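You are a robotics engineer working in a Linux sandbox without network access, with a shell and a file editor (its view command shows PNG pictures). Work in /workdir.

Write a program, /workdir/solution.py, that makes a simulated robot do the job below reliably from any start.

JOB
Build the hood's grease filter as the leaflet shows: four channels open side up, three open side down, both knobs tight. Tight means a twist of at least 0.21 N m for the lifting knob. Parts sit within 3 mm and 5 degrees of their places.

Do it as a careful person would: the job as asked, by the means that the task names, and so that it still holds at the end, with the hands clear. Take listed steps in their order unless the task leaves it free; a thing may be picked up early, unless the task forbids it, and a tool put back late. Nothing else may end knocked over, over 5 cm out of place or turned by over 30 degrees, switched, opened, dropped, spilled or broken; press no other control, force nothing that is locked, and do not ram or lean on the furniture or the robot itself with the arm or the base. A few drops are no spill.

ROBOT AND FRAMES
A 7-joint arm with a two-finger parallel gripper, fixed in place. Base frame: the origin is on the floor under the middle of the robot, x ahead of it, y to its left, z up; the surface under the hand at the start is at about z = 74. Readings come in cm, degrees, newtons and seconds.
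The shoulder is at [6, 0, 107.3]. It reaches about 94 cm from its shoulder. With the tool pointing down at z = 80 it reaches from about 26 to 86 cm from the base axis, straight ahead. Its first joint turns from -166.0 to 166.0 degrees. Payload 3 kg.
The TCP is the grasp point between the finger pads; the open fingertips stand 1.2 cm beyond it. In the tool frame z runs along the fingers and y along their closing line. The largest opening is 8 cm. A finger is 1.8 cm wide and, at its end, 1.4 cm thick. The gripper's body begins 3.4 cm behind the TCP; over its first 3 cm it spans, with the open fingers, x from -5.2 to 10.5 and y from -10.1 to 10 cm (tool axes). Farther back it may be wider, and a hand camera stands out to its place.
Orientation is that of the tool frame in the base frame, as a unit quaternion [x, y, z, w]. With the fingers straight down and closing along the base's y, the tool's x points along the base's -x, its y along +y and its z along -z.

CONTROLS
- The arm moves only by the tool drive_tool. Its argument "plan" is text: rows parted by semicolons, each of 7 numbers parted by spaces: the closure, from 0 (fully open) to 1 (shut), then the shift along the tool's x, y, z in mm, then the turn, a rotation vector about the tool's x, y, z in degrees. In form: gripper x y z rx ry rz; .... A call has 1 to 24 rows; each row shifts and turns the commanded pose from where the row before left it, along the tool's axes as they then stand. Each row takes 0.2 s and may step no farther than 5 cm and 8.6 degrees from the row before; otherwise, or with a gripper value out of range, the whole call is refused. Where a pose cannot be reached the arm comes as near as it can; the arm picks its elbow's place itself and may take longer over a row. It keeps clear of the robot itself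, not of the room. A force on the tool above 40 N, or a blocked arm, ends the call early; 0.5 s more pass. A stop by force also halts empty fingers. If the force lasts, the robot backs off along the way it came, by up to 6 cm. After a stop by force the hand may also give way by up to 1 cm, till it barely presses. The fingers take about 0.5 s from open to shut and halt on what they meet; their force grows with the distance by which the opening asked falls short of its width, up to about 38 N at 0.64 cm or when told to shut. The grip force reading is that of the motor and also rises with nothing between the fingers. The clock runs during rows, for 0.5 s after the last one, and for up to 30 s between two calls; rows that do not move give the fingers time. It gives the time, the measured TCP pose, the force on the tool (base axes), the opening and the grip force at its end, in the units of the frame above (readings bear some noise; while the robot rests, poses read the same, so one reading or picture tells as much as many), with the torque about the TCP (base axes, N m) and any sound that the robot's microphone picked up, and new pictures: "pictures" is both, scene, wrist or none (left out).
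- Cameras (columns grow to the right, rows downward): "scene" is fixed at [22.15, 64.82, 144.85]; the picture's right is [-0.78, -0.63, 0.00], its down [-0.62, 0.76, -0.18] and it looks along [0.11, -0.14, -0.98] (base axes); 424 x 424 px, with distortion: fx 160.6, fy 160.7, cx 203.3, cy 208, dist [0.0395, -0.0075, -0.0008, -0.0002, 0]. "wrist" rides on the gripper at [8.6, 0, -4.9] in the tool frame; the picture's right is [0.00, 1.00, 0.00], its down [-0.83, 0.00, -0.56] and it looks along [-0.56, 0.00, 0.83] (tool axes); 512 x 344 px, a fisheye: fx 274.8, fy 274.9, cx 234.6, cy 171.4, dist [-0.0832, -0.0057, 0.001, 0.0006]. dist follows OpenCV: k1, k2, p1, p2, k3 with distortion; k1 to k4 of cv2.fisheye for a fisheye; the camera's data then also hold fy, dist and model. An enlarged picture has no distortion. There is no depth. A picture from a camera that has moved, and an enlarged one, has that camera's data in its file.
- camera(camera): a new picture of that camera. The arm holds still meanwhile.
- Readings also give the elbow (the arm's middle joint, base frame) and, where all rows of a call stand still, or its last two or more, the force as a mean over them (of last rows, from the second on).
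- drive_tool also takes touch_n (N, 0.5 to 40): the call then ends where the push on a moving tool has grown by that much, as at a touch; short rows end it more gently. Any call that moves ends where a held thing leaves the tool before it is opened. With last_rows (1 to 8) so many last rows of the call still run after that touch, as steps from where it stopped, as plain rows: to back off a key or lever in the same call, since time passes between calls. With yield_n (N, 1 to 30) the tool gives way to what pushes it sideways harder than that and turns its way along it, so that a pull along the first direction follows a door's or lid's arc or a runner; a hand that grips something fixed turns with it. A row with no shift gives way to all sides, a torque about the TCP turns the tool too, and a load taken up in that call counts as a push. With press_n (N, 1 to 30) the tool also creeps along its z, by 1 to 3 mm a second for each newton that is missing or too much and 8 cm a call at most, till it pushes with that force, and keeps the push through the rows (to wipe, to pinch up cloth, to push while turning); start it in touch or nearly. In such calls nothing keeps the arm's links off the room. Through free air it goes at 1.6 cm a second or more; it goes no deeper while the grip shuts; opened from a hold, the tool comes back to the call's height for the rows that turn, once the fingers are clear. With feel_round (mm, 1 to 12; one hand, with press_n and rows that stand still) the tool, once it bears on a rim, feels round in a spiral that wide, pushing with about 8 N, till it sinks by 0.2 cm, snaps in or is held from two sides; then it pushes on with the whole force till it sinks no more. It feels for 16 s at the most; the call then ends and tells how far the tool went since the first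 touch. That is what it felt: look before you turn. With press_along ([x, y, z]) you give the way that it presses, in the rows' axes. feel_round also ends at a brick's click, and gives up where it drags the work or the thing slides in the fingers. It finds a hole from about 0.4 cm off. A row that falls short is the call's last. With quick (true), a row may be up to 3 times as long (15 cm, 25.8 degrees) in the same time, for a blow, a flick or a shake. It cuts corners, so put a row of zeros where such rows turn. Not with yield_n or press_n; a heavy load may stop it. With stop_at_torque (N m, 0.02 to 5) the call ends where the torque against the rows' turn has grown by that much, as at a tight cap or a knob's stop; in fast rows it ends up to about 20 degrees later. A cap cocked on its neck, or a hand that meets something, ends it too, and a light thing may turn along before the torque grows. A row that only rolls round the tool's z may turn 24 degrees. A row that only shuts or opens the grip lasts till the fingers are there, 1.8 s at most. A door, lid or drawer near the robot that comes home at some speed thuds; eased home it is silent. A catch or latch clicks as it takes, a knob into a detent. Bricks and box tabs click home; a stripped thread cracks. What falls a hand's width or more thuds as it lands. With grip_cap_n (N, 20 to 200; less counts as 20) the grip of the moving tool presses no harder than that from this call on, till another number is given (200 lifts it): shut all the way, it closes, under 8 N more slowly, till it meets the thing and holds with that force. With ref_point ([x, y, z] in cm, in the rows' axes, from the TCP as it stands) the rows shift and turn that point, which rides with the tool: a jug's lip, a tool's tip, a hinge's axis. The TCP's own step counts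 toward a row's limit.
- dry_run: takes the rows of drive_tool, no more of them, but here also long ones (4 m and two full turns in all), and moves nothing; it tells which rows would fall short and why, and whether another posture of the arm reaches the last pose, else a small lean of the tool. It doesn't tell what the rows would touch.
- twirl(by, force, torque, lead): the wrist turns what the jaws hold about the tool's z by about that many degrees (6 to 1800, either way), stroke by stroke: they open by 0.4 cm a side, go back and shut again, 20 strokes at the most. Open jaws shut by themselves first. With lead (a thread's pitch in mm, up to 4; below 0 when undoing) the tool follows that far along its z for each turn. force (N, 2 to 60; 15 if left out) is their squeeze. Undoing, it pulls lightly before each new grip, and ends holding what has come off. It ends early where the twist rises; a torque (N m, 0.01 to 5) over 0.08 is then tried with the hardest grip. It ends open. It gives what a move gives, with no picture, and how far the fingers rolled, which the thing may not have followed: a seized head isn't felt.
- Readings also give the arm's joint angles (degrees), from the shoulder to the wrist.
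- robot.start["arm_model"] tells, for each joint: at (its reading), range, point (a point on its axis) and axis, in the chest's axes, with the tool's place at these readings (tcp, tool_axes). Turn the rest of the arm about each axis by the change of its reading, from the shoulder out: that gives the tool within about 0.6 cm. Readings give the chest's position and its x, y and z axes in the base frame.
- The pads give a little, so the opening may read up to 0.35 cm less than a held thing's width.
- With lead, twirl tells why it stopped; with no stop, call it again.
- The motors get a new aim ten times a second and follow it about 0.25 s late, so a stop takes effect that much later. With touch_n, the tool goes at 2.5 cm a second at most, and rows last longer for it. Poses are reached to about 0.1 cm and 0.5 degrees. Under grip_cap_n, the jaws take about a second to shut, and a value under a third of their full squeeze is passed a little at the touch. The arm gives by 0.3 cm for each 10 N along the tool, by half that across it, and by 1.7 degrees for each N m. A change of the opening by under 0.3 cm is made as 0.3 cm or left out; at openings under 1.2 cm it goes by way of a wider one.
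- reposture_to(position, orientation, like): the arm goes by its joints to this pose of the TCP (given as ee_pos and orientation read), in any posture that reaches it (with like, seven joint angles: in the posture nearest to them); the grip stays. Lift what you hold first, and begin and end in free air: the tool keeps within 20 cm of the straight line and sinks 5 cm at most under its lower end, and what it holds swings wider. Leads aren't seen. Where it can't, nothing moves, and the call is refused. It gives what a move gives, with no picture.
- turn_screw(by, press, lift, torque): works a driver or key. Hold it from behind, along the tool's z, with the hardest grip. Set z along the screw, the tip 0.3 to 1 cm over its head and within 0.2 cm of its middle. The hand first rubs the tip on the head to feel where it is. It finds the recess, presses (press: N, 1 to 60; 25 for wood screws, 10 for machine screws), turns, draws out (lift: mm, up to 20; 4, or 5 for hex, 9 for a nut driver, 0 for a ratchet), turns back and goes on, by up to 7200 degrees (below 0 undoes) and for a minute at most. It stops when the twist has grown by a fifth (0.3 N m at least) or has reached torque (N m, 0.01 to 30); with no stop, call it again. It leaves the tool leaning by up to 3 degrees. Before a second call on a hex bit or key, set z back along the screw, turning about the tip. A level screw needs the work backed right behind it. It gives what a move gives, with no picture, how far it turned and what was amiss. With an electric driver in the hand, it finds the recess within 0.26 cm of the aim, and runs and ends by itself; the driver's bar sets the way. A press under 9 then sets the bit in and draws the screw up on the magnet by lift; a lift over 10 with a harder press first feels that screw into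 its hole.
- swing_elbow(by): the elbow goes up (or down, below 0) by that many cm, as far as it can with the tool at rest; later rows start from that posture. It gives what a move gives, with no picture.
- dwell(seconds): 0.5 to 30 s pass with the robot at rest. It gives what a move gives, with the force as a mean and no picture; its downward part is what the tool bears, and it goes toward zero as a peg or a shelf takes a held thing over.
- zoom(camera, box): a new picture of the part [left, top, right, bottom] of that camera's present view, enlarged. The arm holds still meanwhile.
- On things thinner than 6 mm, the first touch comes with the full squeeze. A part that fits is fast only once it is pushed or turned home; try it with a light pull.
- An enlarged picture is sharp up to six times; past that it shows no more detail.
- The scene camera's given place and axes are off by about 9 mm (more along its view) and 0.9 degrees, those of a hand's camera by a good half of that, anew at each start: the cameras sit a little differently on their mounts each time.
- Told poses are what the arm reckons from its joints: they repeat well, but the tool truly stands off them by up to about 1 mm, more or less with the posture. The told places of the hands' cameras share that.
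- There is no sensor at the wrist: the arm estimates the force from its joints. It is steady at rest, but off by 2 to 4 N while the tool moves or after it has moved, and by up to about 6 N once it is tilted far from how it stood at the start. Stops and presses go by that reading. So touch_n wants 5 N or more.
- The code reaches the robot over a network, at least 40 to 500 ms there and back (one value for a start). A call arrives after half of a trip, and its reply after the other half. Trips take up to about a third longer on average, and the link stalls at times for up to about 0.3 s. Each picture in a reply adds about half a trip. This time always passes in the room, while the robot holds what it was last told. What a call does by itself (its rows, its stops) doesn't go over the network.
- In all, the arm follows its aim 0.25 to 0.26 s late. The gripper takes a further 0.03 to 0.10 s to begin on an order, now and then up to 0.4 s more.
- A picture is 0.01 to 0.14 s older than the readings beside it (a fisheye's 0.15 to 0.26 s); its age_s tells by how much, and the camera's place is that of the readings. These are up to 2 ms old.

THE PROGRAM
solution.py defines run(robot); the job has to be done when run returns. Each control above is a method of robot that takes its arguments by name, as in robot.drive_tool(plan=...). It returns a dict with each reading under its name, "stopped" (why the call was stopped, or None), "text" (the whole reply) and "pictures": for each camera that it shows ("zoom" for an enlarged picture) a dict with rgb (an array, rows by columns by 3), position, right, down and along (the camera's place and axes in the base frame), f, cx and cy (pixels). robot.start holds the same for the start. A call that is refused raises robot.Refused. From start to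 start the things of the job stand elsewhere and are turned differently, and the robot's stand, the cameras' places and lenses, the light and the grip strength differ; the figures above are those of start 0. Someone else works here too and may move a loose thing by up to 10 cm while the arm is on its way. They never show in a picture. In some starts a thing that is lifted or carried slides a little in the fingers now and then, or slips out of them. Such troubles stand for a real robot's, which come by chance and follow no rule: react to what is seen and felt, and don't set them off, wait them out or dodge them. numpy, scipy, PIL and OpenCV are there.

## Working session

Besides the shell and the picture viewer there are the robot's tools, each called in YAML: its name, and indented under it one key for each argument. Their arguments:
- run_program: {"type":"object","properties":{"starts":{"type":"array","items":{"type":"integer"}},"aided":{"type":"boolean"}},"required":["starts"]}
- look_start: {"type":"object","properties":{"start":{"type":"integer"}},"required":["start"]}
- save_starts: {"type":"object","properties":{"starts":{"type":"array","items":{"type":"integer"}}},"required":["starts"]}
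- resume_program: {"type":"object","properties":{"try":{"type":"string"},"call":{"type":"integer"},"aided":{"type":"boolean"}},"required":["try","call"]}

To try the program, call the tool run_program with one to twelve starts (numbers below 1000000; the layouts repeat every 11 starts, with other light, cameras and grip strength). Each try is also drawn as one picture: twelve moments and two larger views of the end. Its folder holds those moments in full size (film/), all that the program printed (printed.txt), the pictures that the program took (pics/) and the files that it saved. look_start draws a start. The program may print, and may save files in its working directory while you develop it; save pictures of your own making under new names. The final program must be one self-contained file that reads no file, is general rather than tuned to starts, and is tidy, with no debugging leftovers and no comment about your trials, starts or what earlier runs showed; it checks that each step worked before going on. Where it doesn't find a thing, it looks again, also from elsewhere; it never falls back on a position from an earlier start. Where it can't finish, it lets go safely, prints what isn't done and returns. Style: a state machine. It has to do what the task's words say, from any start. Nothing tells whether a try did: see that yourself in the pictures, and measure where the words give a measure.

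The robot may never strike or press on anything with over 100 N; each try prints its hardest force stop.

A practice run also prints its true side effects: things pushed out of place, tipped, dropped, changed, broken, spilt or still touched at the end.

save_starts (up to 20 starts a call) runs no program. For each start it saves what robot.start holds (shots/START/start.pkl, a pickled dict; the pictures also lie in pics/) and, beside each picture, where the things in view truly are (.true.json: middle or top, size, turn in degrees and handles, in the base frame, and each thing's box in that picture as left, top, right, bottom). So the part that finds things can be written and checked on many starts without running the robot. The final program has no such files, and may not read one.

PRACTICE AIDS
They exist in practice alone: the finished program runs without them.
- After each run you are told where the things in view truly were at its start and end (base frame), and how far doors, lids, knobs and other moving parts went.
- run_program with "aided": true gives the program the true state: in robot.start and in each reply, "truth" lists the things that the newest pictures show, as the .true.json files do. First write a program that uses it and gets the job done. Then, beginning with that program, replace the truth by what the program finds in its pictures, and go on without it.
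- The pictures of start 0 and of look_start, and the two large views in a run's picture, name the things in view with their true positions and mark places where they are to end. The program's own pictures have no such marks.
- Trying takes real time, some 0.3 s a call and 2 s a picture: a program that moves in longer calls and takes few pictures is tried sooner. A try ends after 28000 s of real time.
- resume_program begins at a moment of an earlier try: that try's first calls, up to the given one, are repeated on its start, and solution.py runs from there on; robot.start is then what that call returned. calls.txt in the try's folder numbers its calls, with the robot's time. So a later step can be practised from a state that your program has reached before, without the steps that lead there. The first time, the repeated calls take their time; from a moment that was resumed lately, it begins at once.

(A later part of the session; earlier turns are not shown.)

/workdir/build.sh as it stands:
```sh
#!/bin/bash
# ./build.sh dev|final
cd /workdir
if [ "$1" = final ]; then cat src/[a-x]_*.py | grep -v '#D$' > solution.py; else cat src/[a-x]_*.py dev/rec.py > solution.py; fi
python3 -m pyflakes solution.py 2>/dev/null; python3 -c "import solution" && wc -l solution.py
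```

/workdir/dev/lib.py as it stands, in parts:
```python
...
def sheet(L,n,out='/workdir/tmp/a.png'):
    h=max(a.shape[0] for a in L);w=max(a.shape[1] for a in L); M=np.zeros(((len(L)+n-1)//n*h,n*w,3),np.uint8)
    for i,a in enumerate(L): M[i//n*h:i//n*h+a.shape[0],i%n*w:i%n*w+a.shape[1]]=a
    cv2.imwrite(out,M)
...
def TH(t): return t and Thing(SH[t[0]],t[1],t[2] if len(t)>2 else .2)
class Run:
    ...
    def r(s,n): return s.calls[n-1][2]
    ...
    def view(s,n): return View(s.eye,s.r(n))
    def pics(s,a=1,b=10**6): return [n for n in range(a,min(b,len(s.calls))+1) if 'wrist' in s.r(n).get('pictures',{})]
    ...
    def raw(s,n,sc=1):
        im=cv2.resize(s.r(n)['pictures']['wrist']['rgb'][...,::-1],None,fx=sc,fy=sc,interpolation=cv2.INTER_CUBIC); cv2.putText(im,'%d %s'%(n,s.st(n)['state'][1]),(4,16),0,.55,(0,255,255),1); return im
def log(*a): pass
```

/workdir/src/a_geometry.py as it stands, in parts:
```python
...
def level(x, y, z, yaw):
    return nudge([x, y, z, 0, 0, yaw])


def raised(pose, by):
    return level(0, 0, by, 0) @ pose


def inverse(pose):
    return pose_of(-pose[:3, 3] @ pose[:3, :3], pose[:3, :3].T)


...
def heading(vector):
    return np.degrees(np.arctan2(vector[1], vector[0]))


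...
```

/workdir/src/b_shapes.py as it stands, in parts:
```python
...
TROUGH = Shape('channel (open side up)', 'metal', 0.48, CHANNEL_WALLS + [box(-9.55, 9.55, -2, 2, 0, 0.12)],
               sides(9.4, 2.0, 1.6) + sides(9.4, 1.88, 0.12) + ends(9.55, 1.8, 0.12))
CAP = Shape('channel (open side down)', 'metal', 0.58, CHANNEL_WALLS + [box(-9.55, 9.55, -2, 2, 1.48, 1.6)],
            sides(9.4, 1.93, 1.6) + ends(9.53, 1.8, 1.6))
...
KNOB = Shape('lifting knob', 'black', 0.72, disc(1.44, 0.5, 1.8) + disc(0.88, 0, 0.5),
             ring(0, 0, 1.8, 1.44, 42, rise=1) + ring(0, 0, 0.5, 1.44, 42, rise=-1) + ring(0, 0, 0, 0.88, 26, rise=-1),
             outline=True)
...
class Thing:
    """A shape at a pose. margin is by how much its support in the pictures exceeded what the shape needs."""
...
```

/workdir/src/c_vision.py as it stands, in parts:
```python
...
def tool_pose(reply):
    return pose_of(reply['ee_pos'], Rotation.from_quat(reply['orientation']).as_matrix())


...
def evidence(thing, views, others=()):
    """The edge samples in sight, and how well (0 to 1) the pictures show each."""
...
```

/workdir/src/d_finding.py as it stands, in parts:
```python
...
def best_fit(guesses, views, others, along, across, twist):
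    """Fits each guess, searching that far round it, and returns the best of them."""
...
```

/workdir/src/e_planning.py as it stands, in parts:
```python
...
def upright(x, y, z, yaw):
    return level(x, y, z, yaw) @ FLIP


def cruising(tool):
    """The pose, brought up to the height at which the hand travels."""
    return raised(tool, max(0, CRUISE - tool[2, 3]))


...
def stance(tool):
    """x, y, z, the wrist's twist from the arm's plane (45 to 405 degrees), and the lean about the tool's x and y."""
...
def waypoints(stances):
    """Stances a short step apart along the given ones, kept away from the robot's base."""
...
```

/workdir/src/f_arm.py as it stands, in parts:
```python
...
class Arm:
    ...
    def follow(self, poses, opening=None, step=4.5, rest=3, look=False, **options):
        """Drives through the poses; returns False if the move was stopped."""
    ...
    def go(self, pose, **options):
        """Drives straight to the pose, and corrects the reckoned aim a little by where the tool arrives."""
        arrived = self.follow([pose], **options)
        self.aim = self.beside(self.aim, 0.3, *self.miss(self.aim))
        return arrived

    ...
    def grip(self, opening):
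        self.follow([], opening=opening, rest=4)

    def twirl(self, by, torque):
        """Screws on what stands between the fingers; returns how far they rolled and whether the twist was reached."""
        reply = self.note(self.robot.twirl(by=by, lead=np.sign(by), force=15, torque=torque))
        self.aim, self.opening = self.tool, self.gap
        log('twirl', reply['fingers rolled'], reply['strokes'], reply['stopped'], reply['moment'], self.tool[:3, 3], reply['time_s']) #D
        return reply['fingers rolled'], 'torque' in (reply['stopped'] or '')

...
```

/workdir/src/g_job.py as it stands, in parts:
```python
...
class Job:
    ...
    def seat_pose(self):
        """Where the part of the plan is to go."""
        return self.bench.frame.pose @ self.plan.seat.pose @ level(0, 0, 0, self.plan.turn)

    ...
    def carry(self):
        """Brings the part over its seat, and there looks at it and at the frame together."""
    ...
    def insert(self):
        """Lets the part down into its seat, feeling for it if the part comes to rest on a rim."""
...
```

```bash
cd /workdir; grep -v "==" runs/016_start22/log.txt | grep -v "^[0-9]* again\|gripped" | cut -c1-150
```

```text
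12 calibrated [34.19 46.33 74.00 0.00 0.00 40.38] 9 d[0.10 0.02 0.33 0.10 0.45 0.25] [0.85 0.85 0.85 0.89 0.84 0.86 0.85 0.80 0.87]
19 parts 0.78 e up)[46.2 21.9]0.41 e up)[14.3 54.8]0.38 down)[41.5 26. ]0.34 down)[52.2 14.7]0.33  rail[60.3 30.4]0.33 down)[ 8.8 61. ]0.30 e up)[ 2.3
27 held d[0.65 0.03 -0.06 -0.20 -1.03 0.37] 0.36
28 held d[0.03 0.01 -0.04 -0.54 -1.60 0.14] 0.75
28 frame d[-0.01 -0.06 0.00 0.00 0.00 0.16] [0.73]
33 inserted channel (open side up) [-9.00 0.00 0.30] -0.06 d[0.12 -0.08 0.05 -0.36 0.63 -0.06] [-1.20 -1.40 0.40]
36 verify d[-0.04 0.03 -0.23 5.08 0.88 -0.12] 0.38 0.82
45 held d[0.01 -0.06 -0.17 -0.26 -1.30 0.15] 0.61
46 held d[0.00 -0.04 0.12 -0.05 0.52 0.09] 0.75
46 frame d[-0.09 -0.09 0.00 0.00 0.00 0.09] [0.73]
58 inserted channel (open side up) [9.00 0.00 0.30] 0.08 d[0.11 -0.00 -0.08 0.09 -0.21 0.08] [1.20 -0.80 -0.70]
61 verify d[0.08 -0.05 0.22 -1.82 -0.54 -0.36] 0.34 0.80
69 held d[-0.05 -0.02 0.14 -0.04 -0.26 -0.22] 0.55
70 held d[-0.03 -0.04 0.02 0.01 -1.34 -0.14] 0.74
70 frame d[0.04 0.07 0.00 0.00 0.00 0.07] [0.80]
74 inserted channel (open side up) [-3.00 0.00 0.30] 0.02 d[-0.10 -0.02 -0.02 -0.01 0.47 0.02] [1.10 -1.70 1.00]
77 verify d[0.08 -0.06 0.26 -1.87 -0.51 -0.06] 0.36 0.81
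86 held d[-0.02 -0.01 0.07 -0.47 -0.18 0.40] 0.52
88 held d[-0.00 -0.01 -0.12 -0.81 -1.69 0.38] 0.78
88 frame d[0.01 -0.03 0.00 0.00 0.00 -0.33] [0.74]
92 inserted channel (open side up) [3.00 0.00 0.30] 0.11 d[0.13 -0.04 -0.11 -0.15 -0.13 -0.10] [-0.50 -2.50 -0.60]
95 verify d[-0.02 0.09 0.07 -0.91 -0.15 -0.05] 0.12 0.84
95 draw spacer comb [18.23 76.51 75.70 195.00 0.00 0.00] 1 [0.00 -1.70 0.00]
99 pressed 0.01 [1.30 -1.10 2.90]
100 drawn 0.00 [0.20 0.70 7.10] None
109 STOP drive_tool stopped in row 3: the held thing left the tool; the commanded pose is now the measured one
110 LOST [16.28 77.01 83.98 163.84 -74.27 -0.18] [6.28 35.09 9.98 128.18 -126.28 -0.23] None
110 SETBACK The spacer comb slipped out of the fingers.
116 parts 0.82 down)[41.5 26. ]0.34 down)[52.2 14.7]0.32  rail[60.2 30.5]0.32 down)[ 8.8 61. ]0.29  comb[18.2 75. ]0.26  rail[65.8 35.6]0.24  comb[30.
124 held d[-0.01 0.01 0.03 0.04 -0.30 0.11] 0.80
125 held d[-0.06 0.01 0.12 0.02 0.27 0.07] 0.62
126 held d[-0.05 0.02 0.11 0.07 1.27 0.06] 0.78
126 frame d[0.02 0.05 0.00 0.00 0.00 0.03] [0.81 0.80]
137 inserted spacer comb [0.00 -6.00 1.90] 0.22 d[0.03 0.01 -0.22 0.09 0.68 -0.05] [0.80 -1.30 0.90]
140 verify d[-0.05 -0.05 0.16 -1.66 -0.59 0.15] 0.29 0.81
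140 draw spacer comb [30.30 83.00 75.99 180.00 -0.00 -32.00] 5 [-3.40 -8.50 0.00]
144 pressed -0.00 [-0.30 -1.30 2.80]
145 drawn -0.03 [0.50 -0.80 6.90] None
147 SETBACK The spacer comb did not follow the finger.
152 parts 0.81 down)[41.5 26. ]0.34  rail[60.3 30.4]0.33 down)[52.2 14.7]0.32 down)[ 8.8 61. ]0.29  rail[65.9 35.5]0.25  comb[27.  74.3]0.20  knob[64.
161 held d[0.05 0.02 0.04 0.24 -0.06 0.29] 0.76
162 held d[-0.01 0.02 0.05 0.23 0.79 0.22] 0.73
163 held d[-0.02 0.02 0.09 0.18 0.90 0.23] 0.66
163 frame d[0.02 -0.04 0.00 0.00 0.00 -0.05] [0.75 0.74]
175 inserted spacer comb [0.00 6.00 1.90] 0.07 d[0.04 0.01 -0.07 0.06 -0.57 -0.26] [0.20 -1.70 0.40]
178 verify d[-0.08 -0.04 0.10 -1.42 -0.47 0.01] 0.22 0.78
186 held d[-0.06 -0.01 -0.12 -0.01 0.31 0.32] 0.71
187 held d[-0.03 0.02 -0.01 -0.15 0.29 0.36] 0.65
187 frame d[-0.07 0.02 0.00 0.00 0.00 0.31] [0.77]
199 inserted channel (open side down) [0.00 0.00 2.40] 0.04 d[0.05 -0.10 -0.04 -0.25 -0.24 -0.15] [0.80 -3.30 -0.10]
202 verify d[-0.02 0.07 -0.17 -0.19 1.16 -0.09] 0.37 0.49
210 held d[-0.06 0.04 0.08 -0.18 0.15 0.06] 0.76
211 held d[-0.10 0.02 0.13 -0.12 0.29 -0.06] 0.54
211 frame d[0.04 0.06 0.00 0.00 0.00 -0.19] [0.70]
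221 inserted channel (open side down) [-6.00 0.00 2.40] 0.16 d[-0.00 -0.03 -0.16 -0.12 -0.29 0.08] [1.20 -1.80 0.30]
224 verify d[-0.01 0.04 -0.18 -0.14 1.15 0.02] 0.37 0.48
224 draw channel (open side down) [41.49 25.99 76.80 240.00 0.00 0.00] 1 [1.70 -1.70 0.00]
228 pressed 0.00 [-0.10 -2.40 2.60]
229 drawn 0.00 [-0.20 1.00 5.60] None
239 held d[-0.04 -0.02 0.08 -0.08 0.38 0.39] 0.77
240 held d[0.00 0.02 0.13 -0.30 -0.03 0.38] 0.64
240 frame d[0.04 -0.09 0.00 0.00 0.00 -0.23] [0.68]
244 inserted channel (open side down) [6.00 0.00 2.40] -0.02 d[-0.03 -0.01 0.02 -0.10 0.19 0.18] [0.00 -1.70 1.10]
247 verify d[-0.06 0.01 -0.15 0.06 1.12 -0.38] 0.35 0.47
256 held d[0.00 0.00 0.09 0.18 -0.35 0.06] 0.48
257 held d[0.03 -0.01 0.11 0.19 -0.27 0.14] 0.73
258 held d[0.03 0.00 0.12 0.17 -0.19 0.07] 0.55
258 frame d[-0.04 0.02 0.00 0.00 0.00 -0.09] [0.79 0.75]
270 inserted end rail [0.00 -10.10 4.10] 0.11 d[-0.08 0.07 -0.11 0.10 0.05 -0.29] [0.40 -0.70 -1.80]
273 verify d[-0.08 -0.06 0.14 -0.52 0.16 0.28] 0.17 0.71
273 draw end rail [65.88 35.53 76.10 195.00 0.00 0.00] 1 [0.00 -1.70 0.00]
277 pressed 0.01 [2.50 -0.70 -0.50]
278 drawn -0.00 [0.60 -0.30 7.20] None
289 held d[0.05 -0.00 0.12 0.05 0.20 -0.12] 0.48
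290 held d[0.05 0.01 0.12 0.07 0.06 -0.13] 0.68
291 held d[0.05 0.01 0.12 0.11 0.03 -0.11] 0.62
291 frame d[0.03 -0.11 0.00 0.00 0.00 0.52] [0.84 0.84]
303 inserted end rail [0.00 10.10 4.10] 0.58 d[0.03 -0.01 -0.58 0.01 -0.43 -0.06] [-0.60 2.10 0.10]
304 SETBACK The end rail did not go in.
307 held d[0.05 0.01 0.16 0.12 1.05 -0.17] 0.76
308 held d[0.04 0.02 0.16 0.14 1.06 -0.18] 0.63
308 frame d[-0.02 -0.01 0.00 0.00 0.00 -0.10] [0.86 0.84]
320 inserted end rail [0.00 10.10 4.10] 0.10 d[0.10 -0.08 -0.10 0.10 0.03 0.01] [1.00 -1.50 1.30]
323 verify d[0.07 0.07 0.13 -0.39 0.16 0.05] 0.16 0.67
332 held d[-0.01 -0.03 -0.12 0.06 0.10 -0.16] 0.94
333 held d[-0.01 -0.03 -0.13 0.06 0.10 -0.16] 0.92
334 held d[-0.01 -0.03 -0.13 0.06 0.10 -0.16] 0.89
334 frame d[-0.04 0.16 0.00 0.00 0.00 0.03] [0.72 0.66]
338 inserted lifting knob [0.00 -10.80 5.00] 0.08 d[0.02 -0.02 -0.58 0.04 0.06 0.06] [-0.60 -2.60 1.50]
339 twirl 360.00 3 None [0.38 0.05 0.12] [41.25 38.06 81.30] 830.40
340 REACH out of reach, approached as far as the arm can: row 6 (row 6: joint 7 at its end (1 is at the shoulder); short by 0.1 cm and 7.0 degrees)
342 twirl 720.00 6 None [0.26 0.06 -0.01] [41.15 38.00 80.96] 893.90
344 twirl 720.00 5 None [0.06 -0.11 0.26] [41.13 38.01 80.51] 938.80
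345 REACH out of reach, approached as far as the arm can: row 6 (row 6: joint 7 at its end (1 is at the shoulder); short by 0.0 cm and 7.0 degrees)
347 twirl 360.00 4 None [0.09 0.15 0.26] [41.06 38.05 80.46] 979.10
349 STOP twirl the twist at the wrist rose to the torque asked for
349 twirl 17.00 2 the twist at the wrist rose to the torque asked for [0.01 0.09 0.08] [41.19 38.07 80.71] 994.90
351 STOP twirl the twist at the wrist rose to the torque asked for
351 twirl 208.00 4 the twist at the wrist rose to the torque asked for [0.17 0.14 0.28] [41.16 37.91 80.81] 1024.40
354 verify d[0.06 -0.04 -0.09 0.00 0.00 0.00] 0.12 0.84
363 held d[-0.02 0.05 0.02 0.03 -0.41 -0.00] 0.94
365 held d[-0.02 0.05 -0.00 0.03 -0.41 -0.00] 0.93
366 held d[-0.02 0.05 -0.00 0.03 -0.41 -0.00] 0.92
366 frame d[0.01 -0.13 0.00 0.00 0.00 -0.48] [0.67 0.56]
374 inserted lifting knob [0.00 10.80 5.00] 0.07 d[-0.01 0.01 -0.57 0.06 0.09 0.31] [1.90 -0.70 -0.20]
375 twirl 360.00 4 None [0.16 -0.01 0.09] [27.22 54.47 81.15] 1099.10
377 twirl 720.00 6 None [0.06 0.10 0.18] [27.30 54.43 80.47] 1152.90
379 twirl 720.00 6 None [0.08 -0.01 0.13] [27.17 54.33 80.49] 1205.10
381 twirl 360.00 5 None [-0.14 0.08 0.21] [27.27 54.32 80.56] 1242.30
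383 STOP twirl the twist at the wrist rose to the torque asked for
383 twirl 2.00 2 the twist at the wrist rose to the torque asked for [0.03 -0.12 0.10] [27.26 54.42 80.71] 1256.30
385 STOP twirl the twist at the wrist rose to the torque asked for
385 twirl 1.00 2 the twist at the wrist rose to the torque asked for [-0.08 0.06 0.06] [27.28 54.39 80.72] 1270.80
388 verify d[0.04 -0.05 -0.08 0.00 0.00 0.00] 0.10 0.87
389 real time 1546.63 robot time 1278.80 NoneType: None
```

```bash
cd /workdir && grep -v "==" runs/016_start23/log.txt | cut -c1-170 | sed 's/channel (open side/(/; s/^\([0-9]* parts.\{60\}\).*/\1/' | head -75
```

```text
12 calibrated [40.31 46.45 74.00 0.00 0.00 -46.09] 9 d[0.75 -0.51 -0.88 -0.04 0.60 -0.38] [0.88 0.90 0.77 0.87 0.81 0.86 0.84 0.81 0.90]
19 parts 0.87 e up)[52.4 22.3]0.42 e up)[20.6 54.5]0.41 down)[48.8 2
20 REACH out of reach, approached as far as the arm can: row 1
21 again ( up) d[-0.32 0.17 0.00 0.00 0.00 -0.10] 0.34
23 again ( up) d[-1.17 0.35 0.00 0.00 0.00 2.70] -0.38
23 SETBACK The ( up) is not where it was.
31 parts 0.87 e up)[52.4 22.3]0.42 e up)[20.6 54.4]0.41 down)[48.8 2
32 REACH out of reach, approached as far as the arm can: row 1
33 again ( down) d[-0.14 0.24 0.00 0.00 0.00 0.15] 0.31
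33 SETBACK The ( up) lies otherwise than it seemed.
35 again ( up) d[-1.42 0.17 0.00 0.00 0.00 -0.23] -0.37
35 SETBACK The ( up) is not where it was.
41 parts 0.86 e up)[52.4 22.3]0.42 e up)[20.7 54.5]0.40 down)[48.8 2
42 REACH out of reach, approached as far as the arm can: row 1
43 again ( down) d[-0.13 0.20 0.00 0.00 0.00 0.19] 0.30
43 SETBACK The ( up) lies otherwise than it seemed.
45 again ( up) d[-0.02 0.23 0.00 0.00 0.00 0.13] 0.30
47 again ( up) d[0.00 -0.08 0.00 0.00 0.00 -0.30] 0.27
50 gripped 0.20 43.00 d[-0.01 -0.03 -0.07 -0.20 0.16 -0.06]
52 held d[0.05 -0.04 0.16 0.22 0.48 -0.23] 0.80
53 held d[0.05 -0.04 0.18 0.50 0.69 -0.18] 0.59
53 frame d[0.09 -0.04 0.00 0.00 0.00 -0.21] [0.64]
59 inserted ( up) [-9.00 0.00 0.30] 0.27 d[0.03 0.06 -0.27 -0.01 -0.03 -0.02] [-0.60 -1.80 1.70]
62 verify d[0.04 -0.15 0.18 -1.62 -0.32 0.23] 0.26 0.79
64 again ( up) d[-0.13 -0.03 0.00 0.00 0.00 0.37] 0.39
66 again ( up) d[0.02 -0.01 0.00 0.00 0.00 -0.04] 0.35
72 gripped 0.20 43.20 d[0.00 -0.01 -0.02 -0.04 -0.11 0.20]
74 held d[0.08 -0.05 0.03 0.06 -0.43 -0.23] 0.67
75 STOP drive_tool stopped in row 5: the held thing left the tool; the commanded pose is now the measured one
75 LOST [19.77 55.99 83.96 70.04 -165.82 -0.36] [-21.19 -8.22 9.96 129.52 -124.87 -0.33] stopped in row 5: the held thing left the tool; the commanded pose is now the mea
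75 SETBACK The ( up) slipped out of the fingers.
80 parts 0.87 e up)[52.4 22.3]0.42 down)[48.8 28.2]0.35 down)[58.7 1
81 again ( up) d[0.00 0.08 0.00 0.00 0.00 -0.18] 0.38
83 again ( up) d[-0.00 0.02 0.00 0.00 0.00 -0.10] 0.40
88 gripped 0.20 43.00 d[-0.01 -0.03 0.05 0.11 -0.04 -0.29]
89 STOP drive_tool stopped in row 3: the held thing left the tool; the commanded pose is now the measured one
90 LOST [52.85 20.07 83.98 67.13 -167.01 -0.18] [27.64 -9.12 9.98 127.35 -127.14 -0.17] None
90 SETBACK The ( up) slipped out of the fingers.
95 parts 0.87 e up)[52.5 22.1]0.42 down)[48.8 28.3]0.36 down)[58.7 1
96 again ( up) d[-0.05 0.08 0.00 0.00 0.00 -0.11] 0.38
98 again ( up) d[0.03 0.01 0.00 0.00 0.00 -0.09] 0.39
101 gripped 0.20 42.90 d[0.04 -0.07 0.10 -0.00 0.00 0.16]
103 held d[0.03 -0.00 -0.12 -0.07 -1.34 0.49] 0.53
105 held d[0.05 -0.00 0.13 -0.23 -0.37 0.34] 0.62
105 frame d[-0.11 0.01 0.00 0.00 0.00 0.39] [0.73]
117 inserted ( up) [9.00 0.00 0.30] 0.05 d[-0.00 0.01 -0.05 -0.19 0.27 -0.16] [-0.70 -3.60 3.30]
120 verify d[0.00 0.11 0.35 3.44 0.25 -0.23] 0.37 0.84
121 again ( up) d[-0.05 0.04 0.00 0.00 0.00 -0.04] 0.32
123 again ( up) d[0.01 -0.01 0.00 0.00 0.00 0.36] 0.25
126 gripped 0.20 43.00 d[-0.06 -0.03 0.07 0.25 0.03 0.30]
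128 held d[-0.04 -0.06 0.06 0.64 -0.36 0.02] 0.62
130 held d[-0.02 -0.07 -0.16 0.51 -1.92 -0.01] 0.63
130 frame d[0.05 0.08 0.00 0.00 0.00 -0.25] [0.79]
142 inserted ( up) [-3.00 0.00 0.30] 0.05 d[0.05 0.05 -0.06 -0.04 0.22 0.06] [-1.00 -3.20 4.20]
145 verify d[0.08 -0.15 0.19 -2.33 -0.53 -0.19] 0.35 0.88
145 SETBACK No ( up) is in sight.
151 REACH out of reach, approached as far as the arm can: row 6 (row 6: the arm would meet the robot's body; short by 0.8 cm and 1.0 degrees)
151 parts 0.86  rail[66.7 31.9]0.37 down)[58.7 15.7]0.36 down)[48.7 2
152 again ( down) d[-0.23 -0.15 0.00 0.00 0.00 0.57] 0.30
152 SETBACK The ( up) lies otherwise than it seemed.
152 SETBACK No ( up) is in sight.
160 parts 0.82 down)[48.8 28.3]0.35 down)[58.7 15.7]0.34  rail[66.7 3
161 REACH out of reach, approached as far as the arm can: row 1
162 REACH out of reach, approached as far as the arm can: row 10 (row 10: the arm would meet the robot's body; short by 2.2 cm and 1.0 degrees)
162 again ( up) d[0.08 -0.29 0.00 0.00 0.00 -0.58] 0.02
165 again ( up) d[-0.10 -0.07 0.00 0.00 0.00 -3.27] -0.39
165 SETBACK The ( up) is not where it was.
175 parts 0.82 down)[48.8 28.3]0.35 down)[58.7 15.7]0.35  rail[66.8 3
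175 SETBACK No ( up) is in sight.
181 parts 0.85 down)[48.8 28.3]0.35 down)[58.7 15.7]0.34  rail[66.8 3
181 SETBACK No ( up) is in sight.
187 REACH out of reach, approached as far as the arm can: row 6 (row 6: the arm would meet the robot's body; short by 2.0 cm and 2.0 degrees)
187 parts 0.87  rail[66.8 31.9]0.37 down)[58.7 15.7]0.36 down)[48.8 2
188 again ( down) d[-0.23 -0.18 0.00 0.00 0.00 0.31] 0.29
188 SETBACK The ( up) lies otherwise than it seemed.
```

```bash
cd /workdir && cat > tmp/d1.py <<'E'
exec(open('/workdir/dev/lib.py').read())
R=Run('016_start23')
for n in (18,19,20,21,22,23): r=R.r(n); print(n,R.calls[n-1][1]['plan'].count(';')+1,stance(tool_pose(r)).round(1),r['joint angles'],r['elbow'],[l for l in r['text'].split('\n') if 'reach' in l], R.calls[n-1][1]['plan'][:60])
print(R.r(20).keys())
sheet([R.raw(n) for n in (21,23,74,75,78,79)],3)
E
python3 tmp/d1.py
```

```text
18 8 [ 13.1  35.2 102.8 180.2   0.2  -0. ] [39.7, -38.6, 38.1, 154.5, 26.0, 60.4, -21.1] [-8.5, -5.4, 136.09] [] 0.000 6.746 30.429 0.000 0.000 0.000 -4.923; 0.000 4.110 30.
19 8 [ -2.4  34.9 102.8 180.1  -0.1  -0.1] [75.5, -34.6, 27.7, 155.2, 18.3, 57.6, -14.7] [-0.69, -10.6, 137.49] [] 0.000 6.746 30.429 0.000 0.000 0.000 -4.923; 0.000 4.110 30.Traceback (most recent call last):
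  File "/workdir/tmp/d1.py", line 3, in <module>
    for n in (18,19,20,21,22,23): r=R.r(n); print(n,R.calls[n-1][1]['plan'].count(';')+1,stance(tool_pose(r)).round(1),r['joint angles'],r['elbow'],[l for l in r['text'].split('\n') if 'reach' in l], R.calls[n-1][1]['plan'][:60])
                                                    ~~~~~~~~~~~~~~~^^^^^^^^
KeyError: 'plan'
```

View /workdir/tmp/a.png

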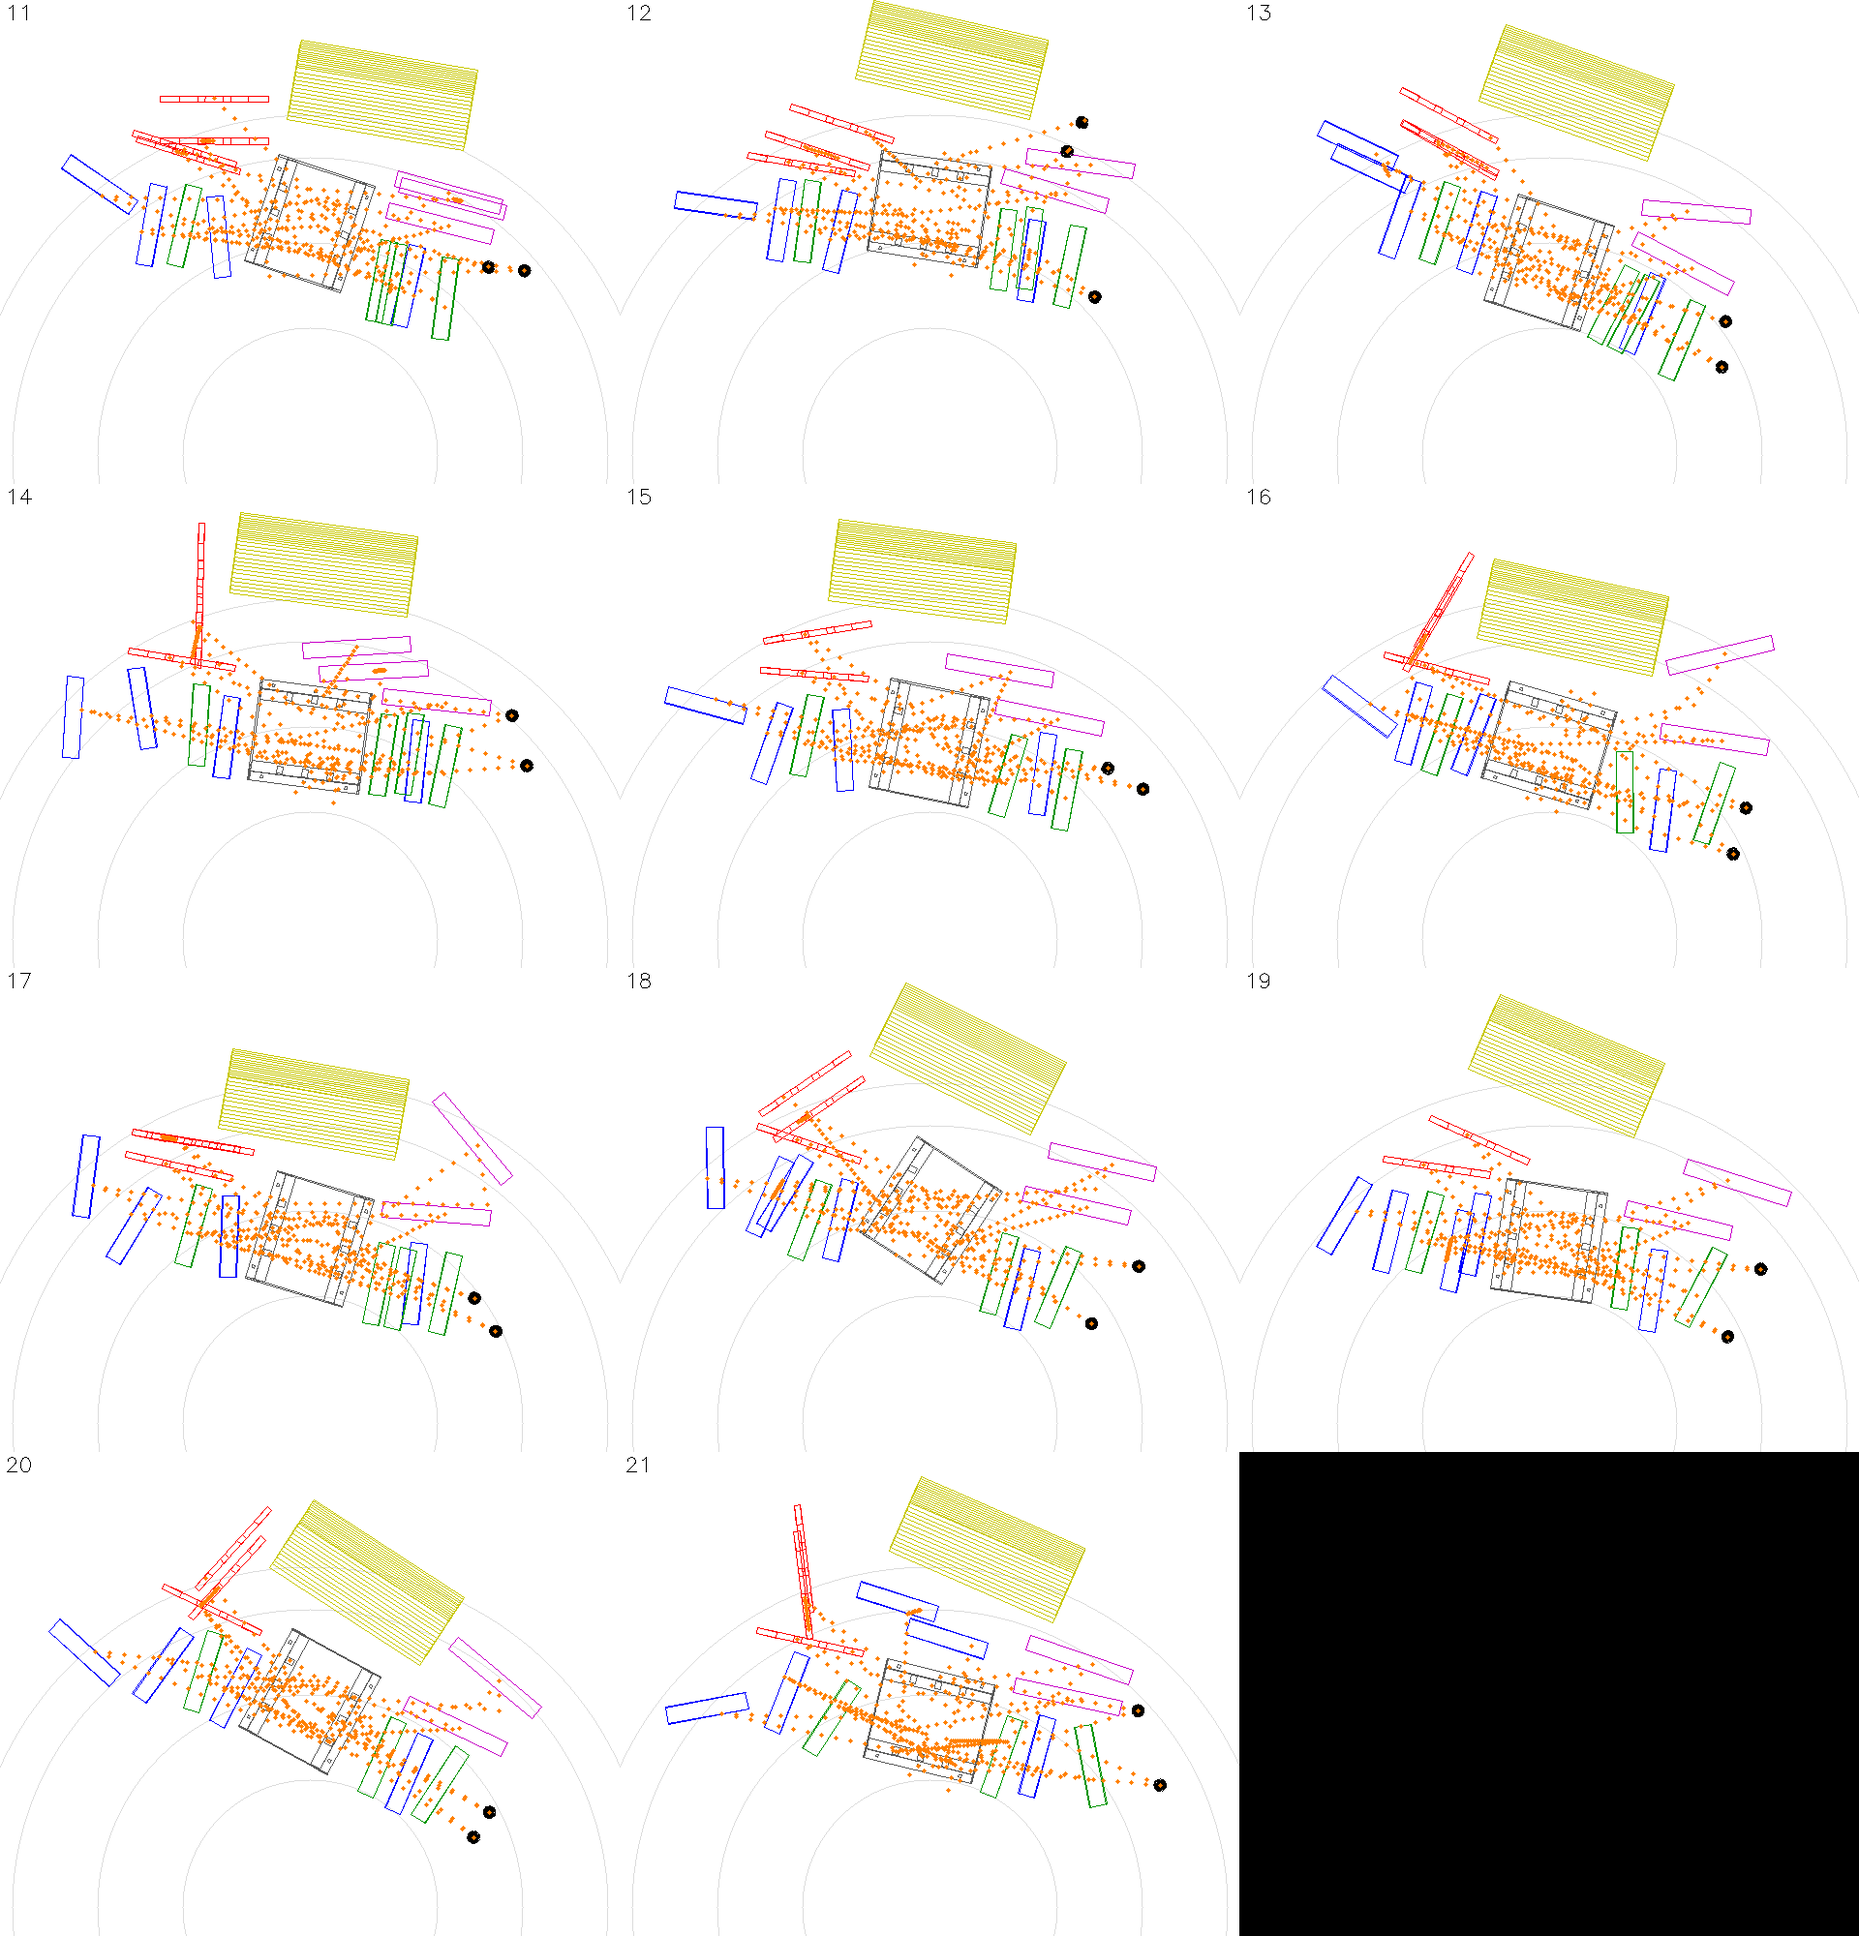

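```bash
cd /workdir && cat > tmp/d1.py <<'E'
exec(open('/workdir/dev/lib.py').read())
R=Run('016_start23')
for n in (20,21,22,23,32,33): r=R.r(n); print(n,R.calls[n-1][0],stance(tool_pose(r)).round(1),r['joint angles'],r['elbow'],r['stopped'],r.get('out of reach, approached as far as the arm can'))
print([k for k in R.r(20).keys()][-5:]); print(R.r(20)['text'].split('chest axes')[1][60:])
sheet([R.raw(n) for n in (21,23,33,74,75,78)],3)
E
python3 tmp/d1.py
```

```text
20 swing_elbow [ -2.4  34.9 102.8 180.1   0.    0. ] [81.6, -33.1, 21.8, 155.4, 14.1, 56.6, -11.3] [1.4, -10.3, 138.01] None row 1
21 drive_tool [  3.4  77.7  84.1 222.6   0.2   0.2] [81.6, 60.9, 17.9, 59.4, -18.0, 62.2, -35.4] [8.12, 31.49, 115.78] None None
22 drive_tool [  3.5  77.4  84.1 222.6   0.1   0.2] [81.2, 60.0, 18.0, 61.2, -18.0, 61.4, -35.2] [8.31, 31.32, 116.3] None None
23 drive_tool [  3.5  77.4  79.1 222.6   0.1   0.2] [81.8, 65.1, 17.2, 59.1, -18.7, 58.3, -35.2] [8.1, 31.99, 113.42] None None
32 swing_elbow [ -2.4  35.  103.1 180.   -0.2  -0. ] [84.9, -32.4, 18.2, 155.1, 11.9, 56.6, -9.7] [2.51, -10.1, 138.2] None row 1
33 drive_tool [ 53.   20.1  84.  200.8   0.2   0.2] [36.4, 17.9, -12.4, 135.0, 7.9, 27.9, -26.3] [20.99, 8.88, 134.92] None None
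['elbow', 'out of reach, approached as far as the arm can', 'chest position', 'chest axes', 'pictures']
```

View /workdir/tmp/a.png

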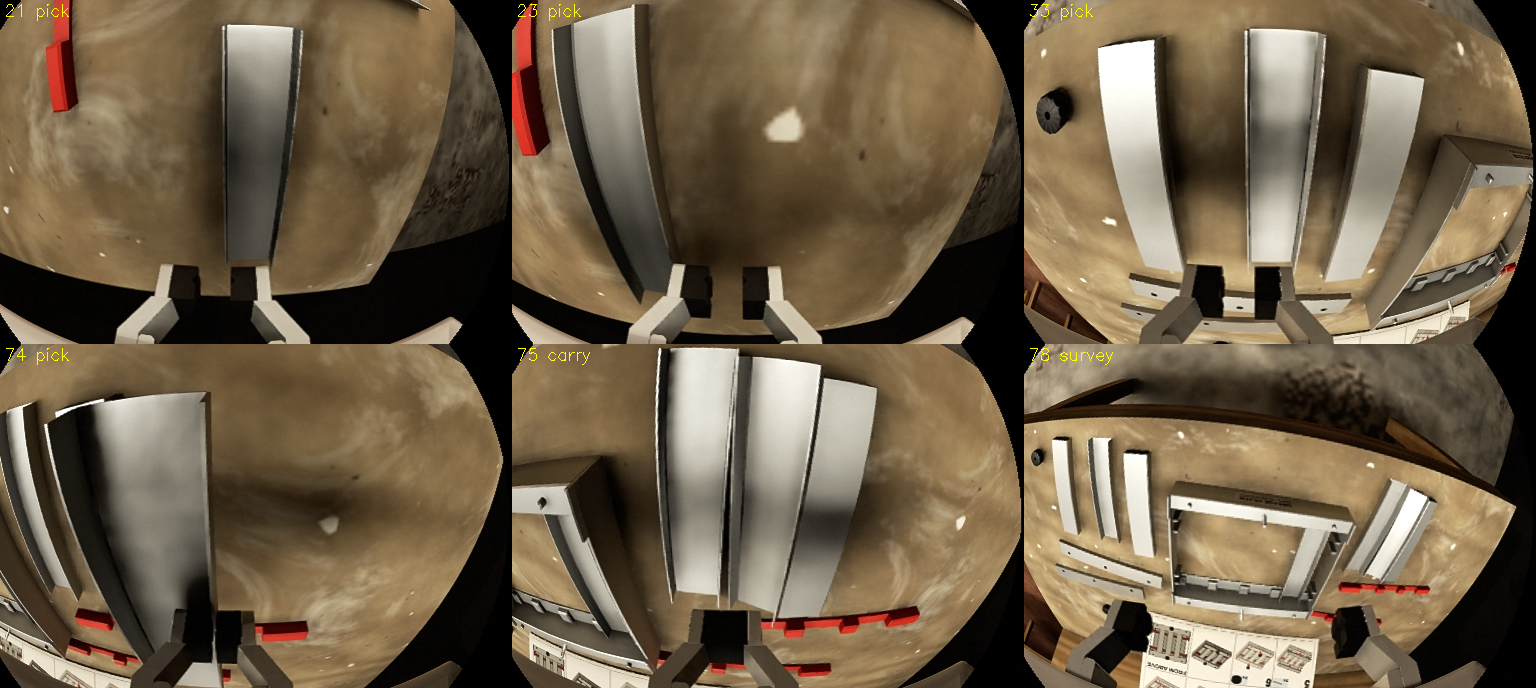

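```bash
cd /workdir && cat > tmp/s1.py <<'E'
job.held=Thing(KNOB,inverse(job.plan.grip)); job.attempts=0
def knob():
    arm.follow([],rest=1,look=True); T=arm.reply['truth']
    return [(t['centre'],t['yaw']) for t in T if 'knob' in t['name'] and t['centre'][2]>77]+[t['yaw'] for t in T if 'frame' in t['name']]
log(job.carry(), job.insert()); job.held=None
tool=raised(arm.tool,(job.seat_pose()@job.plan.grip)[2,3]-arm.tool[2,3]); log(str(knob()))
log(str([t for t in arm.reply['truth'] if 'knob' in t['name']]))
for by in (720,720,180,120,120,120,120,120,120,120):
    t0=time.time(); d,reached=arm.twirl(by,0.3); log(by,time.time()-t0,heading(arm.tool[:,0]),str(knob()))
    arm.go(upright(*tool[:3,3],heading(arm.tool[:,0])))
    if reached: break
arm.follow(map(tool_at,waypoints([stance(arm.aim),np.r_[tool[:3,3],280,0,0]])))
arm.grip(0.0); log('hard',arm.gap,arm.reply['moment'],str(knob()))
for k in range(8):
    arm.follow([arm.aim@level(0,0,0,4)],rest=3); m=arm.reply['moment']; log(heading(arm.tool[:,0]),m,arm.reply['stopped'],str(knob()),arm.reply['moment'])
arm.grip(3.9); log('open',arm.reply['moment'],str(knob()))
for k in range(3):
    arm.follow([arm.aim@level(0,0,0,4)],rest=3); log(heading(arm.tool[:,0]),arm.reply['moment'])
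arm.go(cruising(arm.aim),look=True)
E
python3 dev/mk.py 012 341 tmp/s1.py
```

```text
['run', 'insert'] 11 lifting knob [48.75, 9.91, 83.94]
```

resume_program:
  try: "012_start20"
  call: 341
  aided: true

```text
start 20: the program ran to its end; ended at 1034 s after 57 calls; force stops 0; side effects: none; picture: runs/017_start20/film.png
truly, at the start (base frame, cm): filter frame middle [49.5, 20.8, 77.2], turned 176.0 degrees; baffle channel middle [45.0, 37.7, 74.8], turned -92.0 degrees; baffle channel middle [44.2, -7.5, 74.8], turned -88.0 degrees; baffle channel middle [42.4, 55.2, 74.8], turned -100.0 degrees; baffle channel middle [37.4, 73.1, 74.8], turned 166.0 degrees; baffle channel middle [45.0, -0.2, 74.8], turned 91.0 degrees; baffle channel middle [45.2, 46.3, 74.8], turned 98.0 degrees; baffle channel middle [45.1, -15.3, 74.8], turned 82.0 degrees; spacer comb middle [59.0, 50.5, 74.8], turned -90.0 degrees; end rail middle [58.9, -12.7, 74.4], turned -90.0 degrees; spacer comb middle [73.9, 52.0, 74.8], turned 163.0 degrees; end rail middle [73.2, -16.3, 74.4], turned -105.0 degrees; lifting knob middle [44.1, -28.4, 74.9], turned 179.0 degrees; lifting knob middle [37.2, -27.5, 74.9], turned 101.0 degrees
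truly, at the end (base frame, cm): filter frame middle [49.4, 20.8, 77.2], turned 176.0 degrees; baffle channel middle [52.4, 20.6, 75.1], turned 176.0 degrees; baffle channel middle [40.4, 21.4, 75.1], turned -4.0 degrees; baffle channel middle [46.4, 20.9, 75.1], turned 176.0 degrees; baffle channel middle [58.4, 20.1, 75.1], turned 176.0 degrees; baffle channel middle [55.4, 20.3, 77.2], turned 176.0 degrees; baffle channel middle [43.4, 21.2, 77.2], turned 176.0 degrees; baffle channel middle [49.4, 20.8, 77.2], turned 176.0 degrees; spacer comb middle [49.0, 14.8, 76.7], turned 176.0 degrees; end rail middle [50.1, 30.8, 78.6], turned -4.0 degrees; spacer comb middle [49.9, 26.8, 76.7], turned 176.0 degrees; end rail middle [48.8, 10.7, 78.5], turned 176.0 degrees; lifting knob middle [44.1, -28.4, 74.9], turned 179.0 degrees; lifting knob middle [48.7, 10.0, 79.9], turned 127.0 degrees; leaflet middle [79.3, 20.6, 87.3], turned -98.0 degrees
```

```bash
cd /workdir && cut -c1-330 runs/017_start20/log.txt | grep -v STOP
```

```text
1 held d[0.00 -0.00 0.01 -0.00 0.00 0.00] 0.91
2 held d[-0.00 -0.00 0.02 -0.00 0.00 0.00] 0.91
2 frame d[0.01 0.17 0.00 0.00 0.00 0.10] [0.61 0.64]
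6 inserted lifting knob [0.00 -10.80 5.00] 0.06 d[0.01 -0.01 -0.56 -0.15 -0.21 -0.06] [1.40 2.20 -1.40]
6 State.INSERT State.TIGHTEN
7 [([48.7, 10.0, 80.5], 150.0), 176.0]
7 [{'name': 'lifting knob', 'centre': [44.1, -28.4, 74.9], 'size': [3.0, 3.0, 1.8], 'yaw': 179.0, 'tilt': 0, 'foot_top_z': [74.0, 75.8]}, {'name': 'lifting knob', 'centre': [48.7, 10.0, 80.5], 'size': [3.0, 3.0, 1.8], 'yaw': 150.0, 'tilt': 0, 'foot_top_z': [79.6, 81.4]}]
8 twirl 720.00 5 None [0.07 -0.10 -0.01] [48.70 10.08 81.00] 788.10
9 720 73.91 55.79 [([48.7, 10.0, 80.3], 150.0), 176.0]
11 twirl 720.00 5 None [-0.05 0.26 0.03] [48.82 10.01 80.48] 841.80
12 720 70.29 55.80 [([48.7, 10.0, 80.1], 152.0), 176.0]
14 twirl 180.00 3 None [-0.07 0.05 -0.11] [48.68 10.03 80.62] 868.20
15 180 37.33 55.54 [([48.7, 10.0, 80.0], -28.0), 176.0]
17 twirl 120.00 2 None [0.20 0.09 -0.10] [48.66 10.01 80.68] 891.80
18 120 31.06 55.79 [([48.7, 10.0, 80.0], -148.0), 176.0]
20 twirl 120.00 2 None [0.04 -0.15 -0.01] [48.65 10.04 80.65] 915.60
21 120 35.01 55.28 [([48.7, 10.0, 80.0], 92.0), 176.0]
23 twirl 120.00 2 None [0.03 0.27 0.04] [48.70 9.98 80.60] 939.10
24 120 35.11 55.13 [([48.7, 10.0, 79.9], -28.0), 176.0]
26 twirl 120.00 2 None [0.13 0.10 -0.03] [48.68 10.06 80.66] 962.70
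27 120 35.28 55.02 [([48.7, 10.0, 79.9], -148.0), 176.0]
29 twirl 63.00 3 the twist at the wrist rose to the torque asked for [0.03 0.21 -0.07] [48.74 9.98 80.71] 993.10
30 120 52.03 93.65 [([48.7, 10.0, 79.9], 138.0), 176.0]
35 hard 2.91 [-0.26 0.46 -0.03] [([48.7, 10.0, 79.9], 138.0), 176.0]
37 -70.30 [-0.19 0.49 0.30] None [([48.7, 10.0, 79.9], 135.0), 176.0] [0.01 -0.04 0.34]
39 -74.40 [0.20 0.40 0.39] None [([48.7, 10.0, 79.9], 131.0), 176.0] [0.34 -0.43 0.41]
41 -78.23 [0.20 -0.15 0.43] None [([48.7, 10.0, 79.9], 131.0), 176.0] [-0.08 0.45 0.18]
43 -82.46 [-0.12 0.31 0.34] None [([48.7, 10.0, 79.9], 130.0), 176.0] [0.00 -0.48 0.28]
45 -86.76 [-0.03 0.35 0.07] None [([48.7, 10.0, 79.9], 130.0), 176.0] [0.01 0.34 0.08]
47 -90.65 [-0.07 0.23 0.09] None [([48.7, 10.0, 79.9], 130.0), 176.0] [-0.02 -0.04 -0.02]
49 -94.30 [0.04 -0.38 0.39] None [([48.7, 10.0, 79.9], 130.0), 176.0] [0.02 -0.45 0.21]
51 -98.44 [-0.54 -0.31 0.37] None [([48.7, 10.0, 79.9], 127.0), 176.0] [-0.38 -0.53 0.42]
53 open [-0.15 -0.03 0.10] [([48.7, 10.0, 79.9], 127.0), 176.0]
54 -102.91 [0.23 -0.16 0.05]
55 -106.99 [0.27 -0.02 0.00]
56 -110.68 [0.32 -0.13 0.00]
57 real time 490.21 robot time 1034.20 NoneType: None
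```

```bash
cd /workdir && cat > dev/t10.py <<'E'
exec(open('/workdir/dev/lib.py').read())
out={TROUGH:[],CAP:[]}
for name in sys.argv[1:]:
    R=Run(name)
    for n in R.pics():
        st=R.st(n)
        if st['state'][1]!='pick' or st['held'] or 'take' in st['state']: continue
        p=TH(st['plan'][0])
        if p.shape not in out: continue
        v=[R.view(n)]; others=[TH(t) for t in st['loose'] if np.linalg.norm(t[1][:3,3]-p.place)>2]+[TH(st['frame'])]
        a,b=[best_fit([Thing(s,p.pose)],v,others,1.5,.9,3) for s in (TROUGH,CAP)]
        if max(a.margin,b.margin)<0: continue
        s,e=evidence(a,v,others); low=(s[:,2]<1)&(np.abs(s[:,7])>.5); end=np.abs(s[:,6])>.5
        out[p.shape].append('%d/%d(%d,%d)'%(100*a.margin,100*b.margin,100*e[low].mean(),100*e[end].mean()))
for k,v in out.items(): print(k.name,*v)
E
python3 dev/t10.py 013_start12 013_start14 013_start15 013_start16 016_start22 016_start23 2>&1 | tail -3
```

```text
channel (open side up) 33/10(87,86) 19/8(68,91) 42/1(86,94) 42/11(86,94) 22/3(52,92) 5/1(69,90) 20/12(51,92) 30/24(68,94) 30/22(65,93) 30/10(68,90) 21/5(61,89) 29/13(54,92) 28/10(49,93) 29/11(53,93) 29/11(53,93) 17/14(10,92) 23/-11(73,86) 27/-10(83,87) 19/-16(76,88) 35/21(76,94) 34/17(75,94) 33/21(73,94) 25/17(64,92) 30/1(69,91) 22/-16(52,89) 41/2(84,93) 40/11(84,94) 24/17(67,86) 14/5(59,89) 28/8(73,84) 20/5(62,92) 38/8(77,93) 39/11(77,92) 40/4(78,93) 40/12(79,93) 34/6(61,86) 31/11(72,92) 22/9(51,87) 27/0(82,89) 27/-13(74,88) 30/13(55,93) 21/10(35,83) 35/6(74,93) 20/-11(55,93) 34/23(83,95) 3/31(71,90) 1/29(69,90) 29/-18(83,87) 26/-20(78,86) 39/3(74,95) 34/9(61,85) 37/32(79,96) 39/31(84,93) 37/31(79,96) 39/27(84,92) 31/-11(73,89) 24/-11(59,85) 10/29(48,88) 2/-4(46,39) 10/29(47,90) 2/-7(45,39) 11/30(50,89)
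channel (open side down) 8/35(64,59) -9/34(21,51) -1/35(50,53) -13/33(12,50) -7/10(58,6) 3/34(47,59) -12/34(29,48) 1/31(47,55) -13/29(16,47) 4/31(47,58) -11/30(17,49) -3/32(47,48) -10/31(21,47) 0/31(49,52) -18/30(4,47) 0/31(54,50) -17/28(7,49) 3/31(59,52) -15/30(13,49)
```

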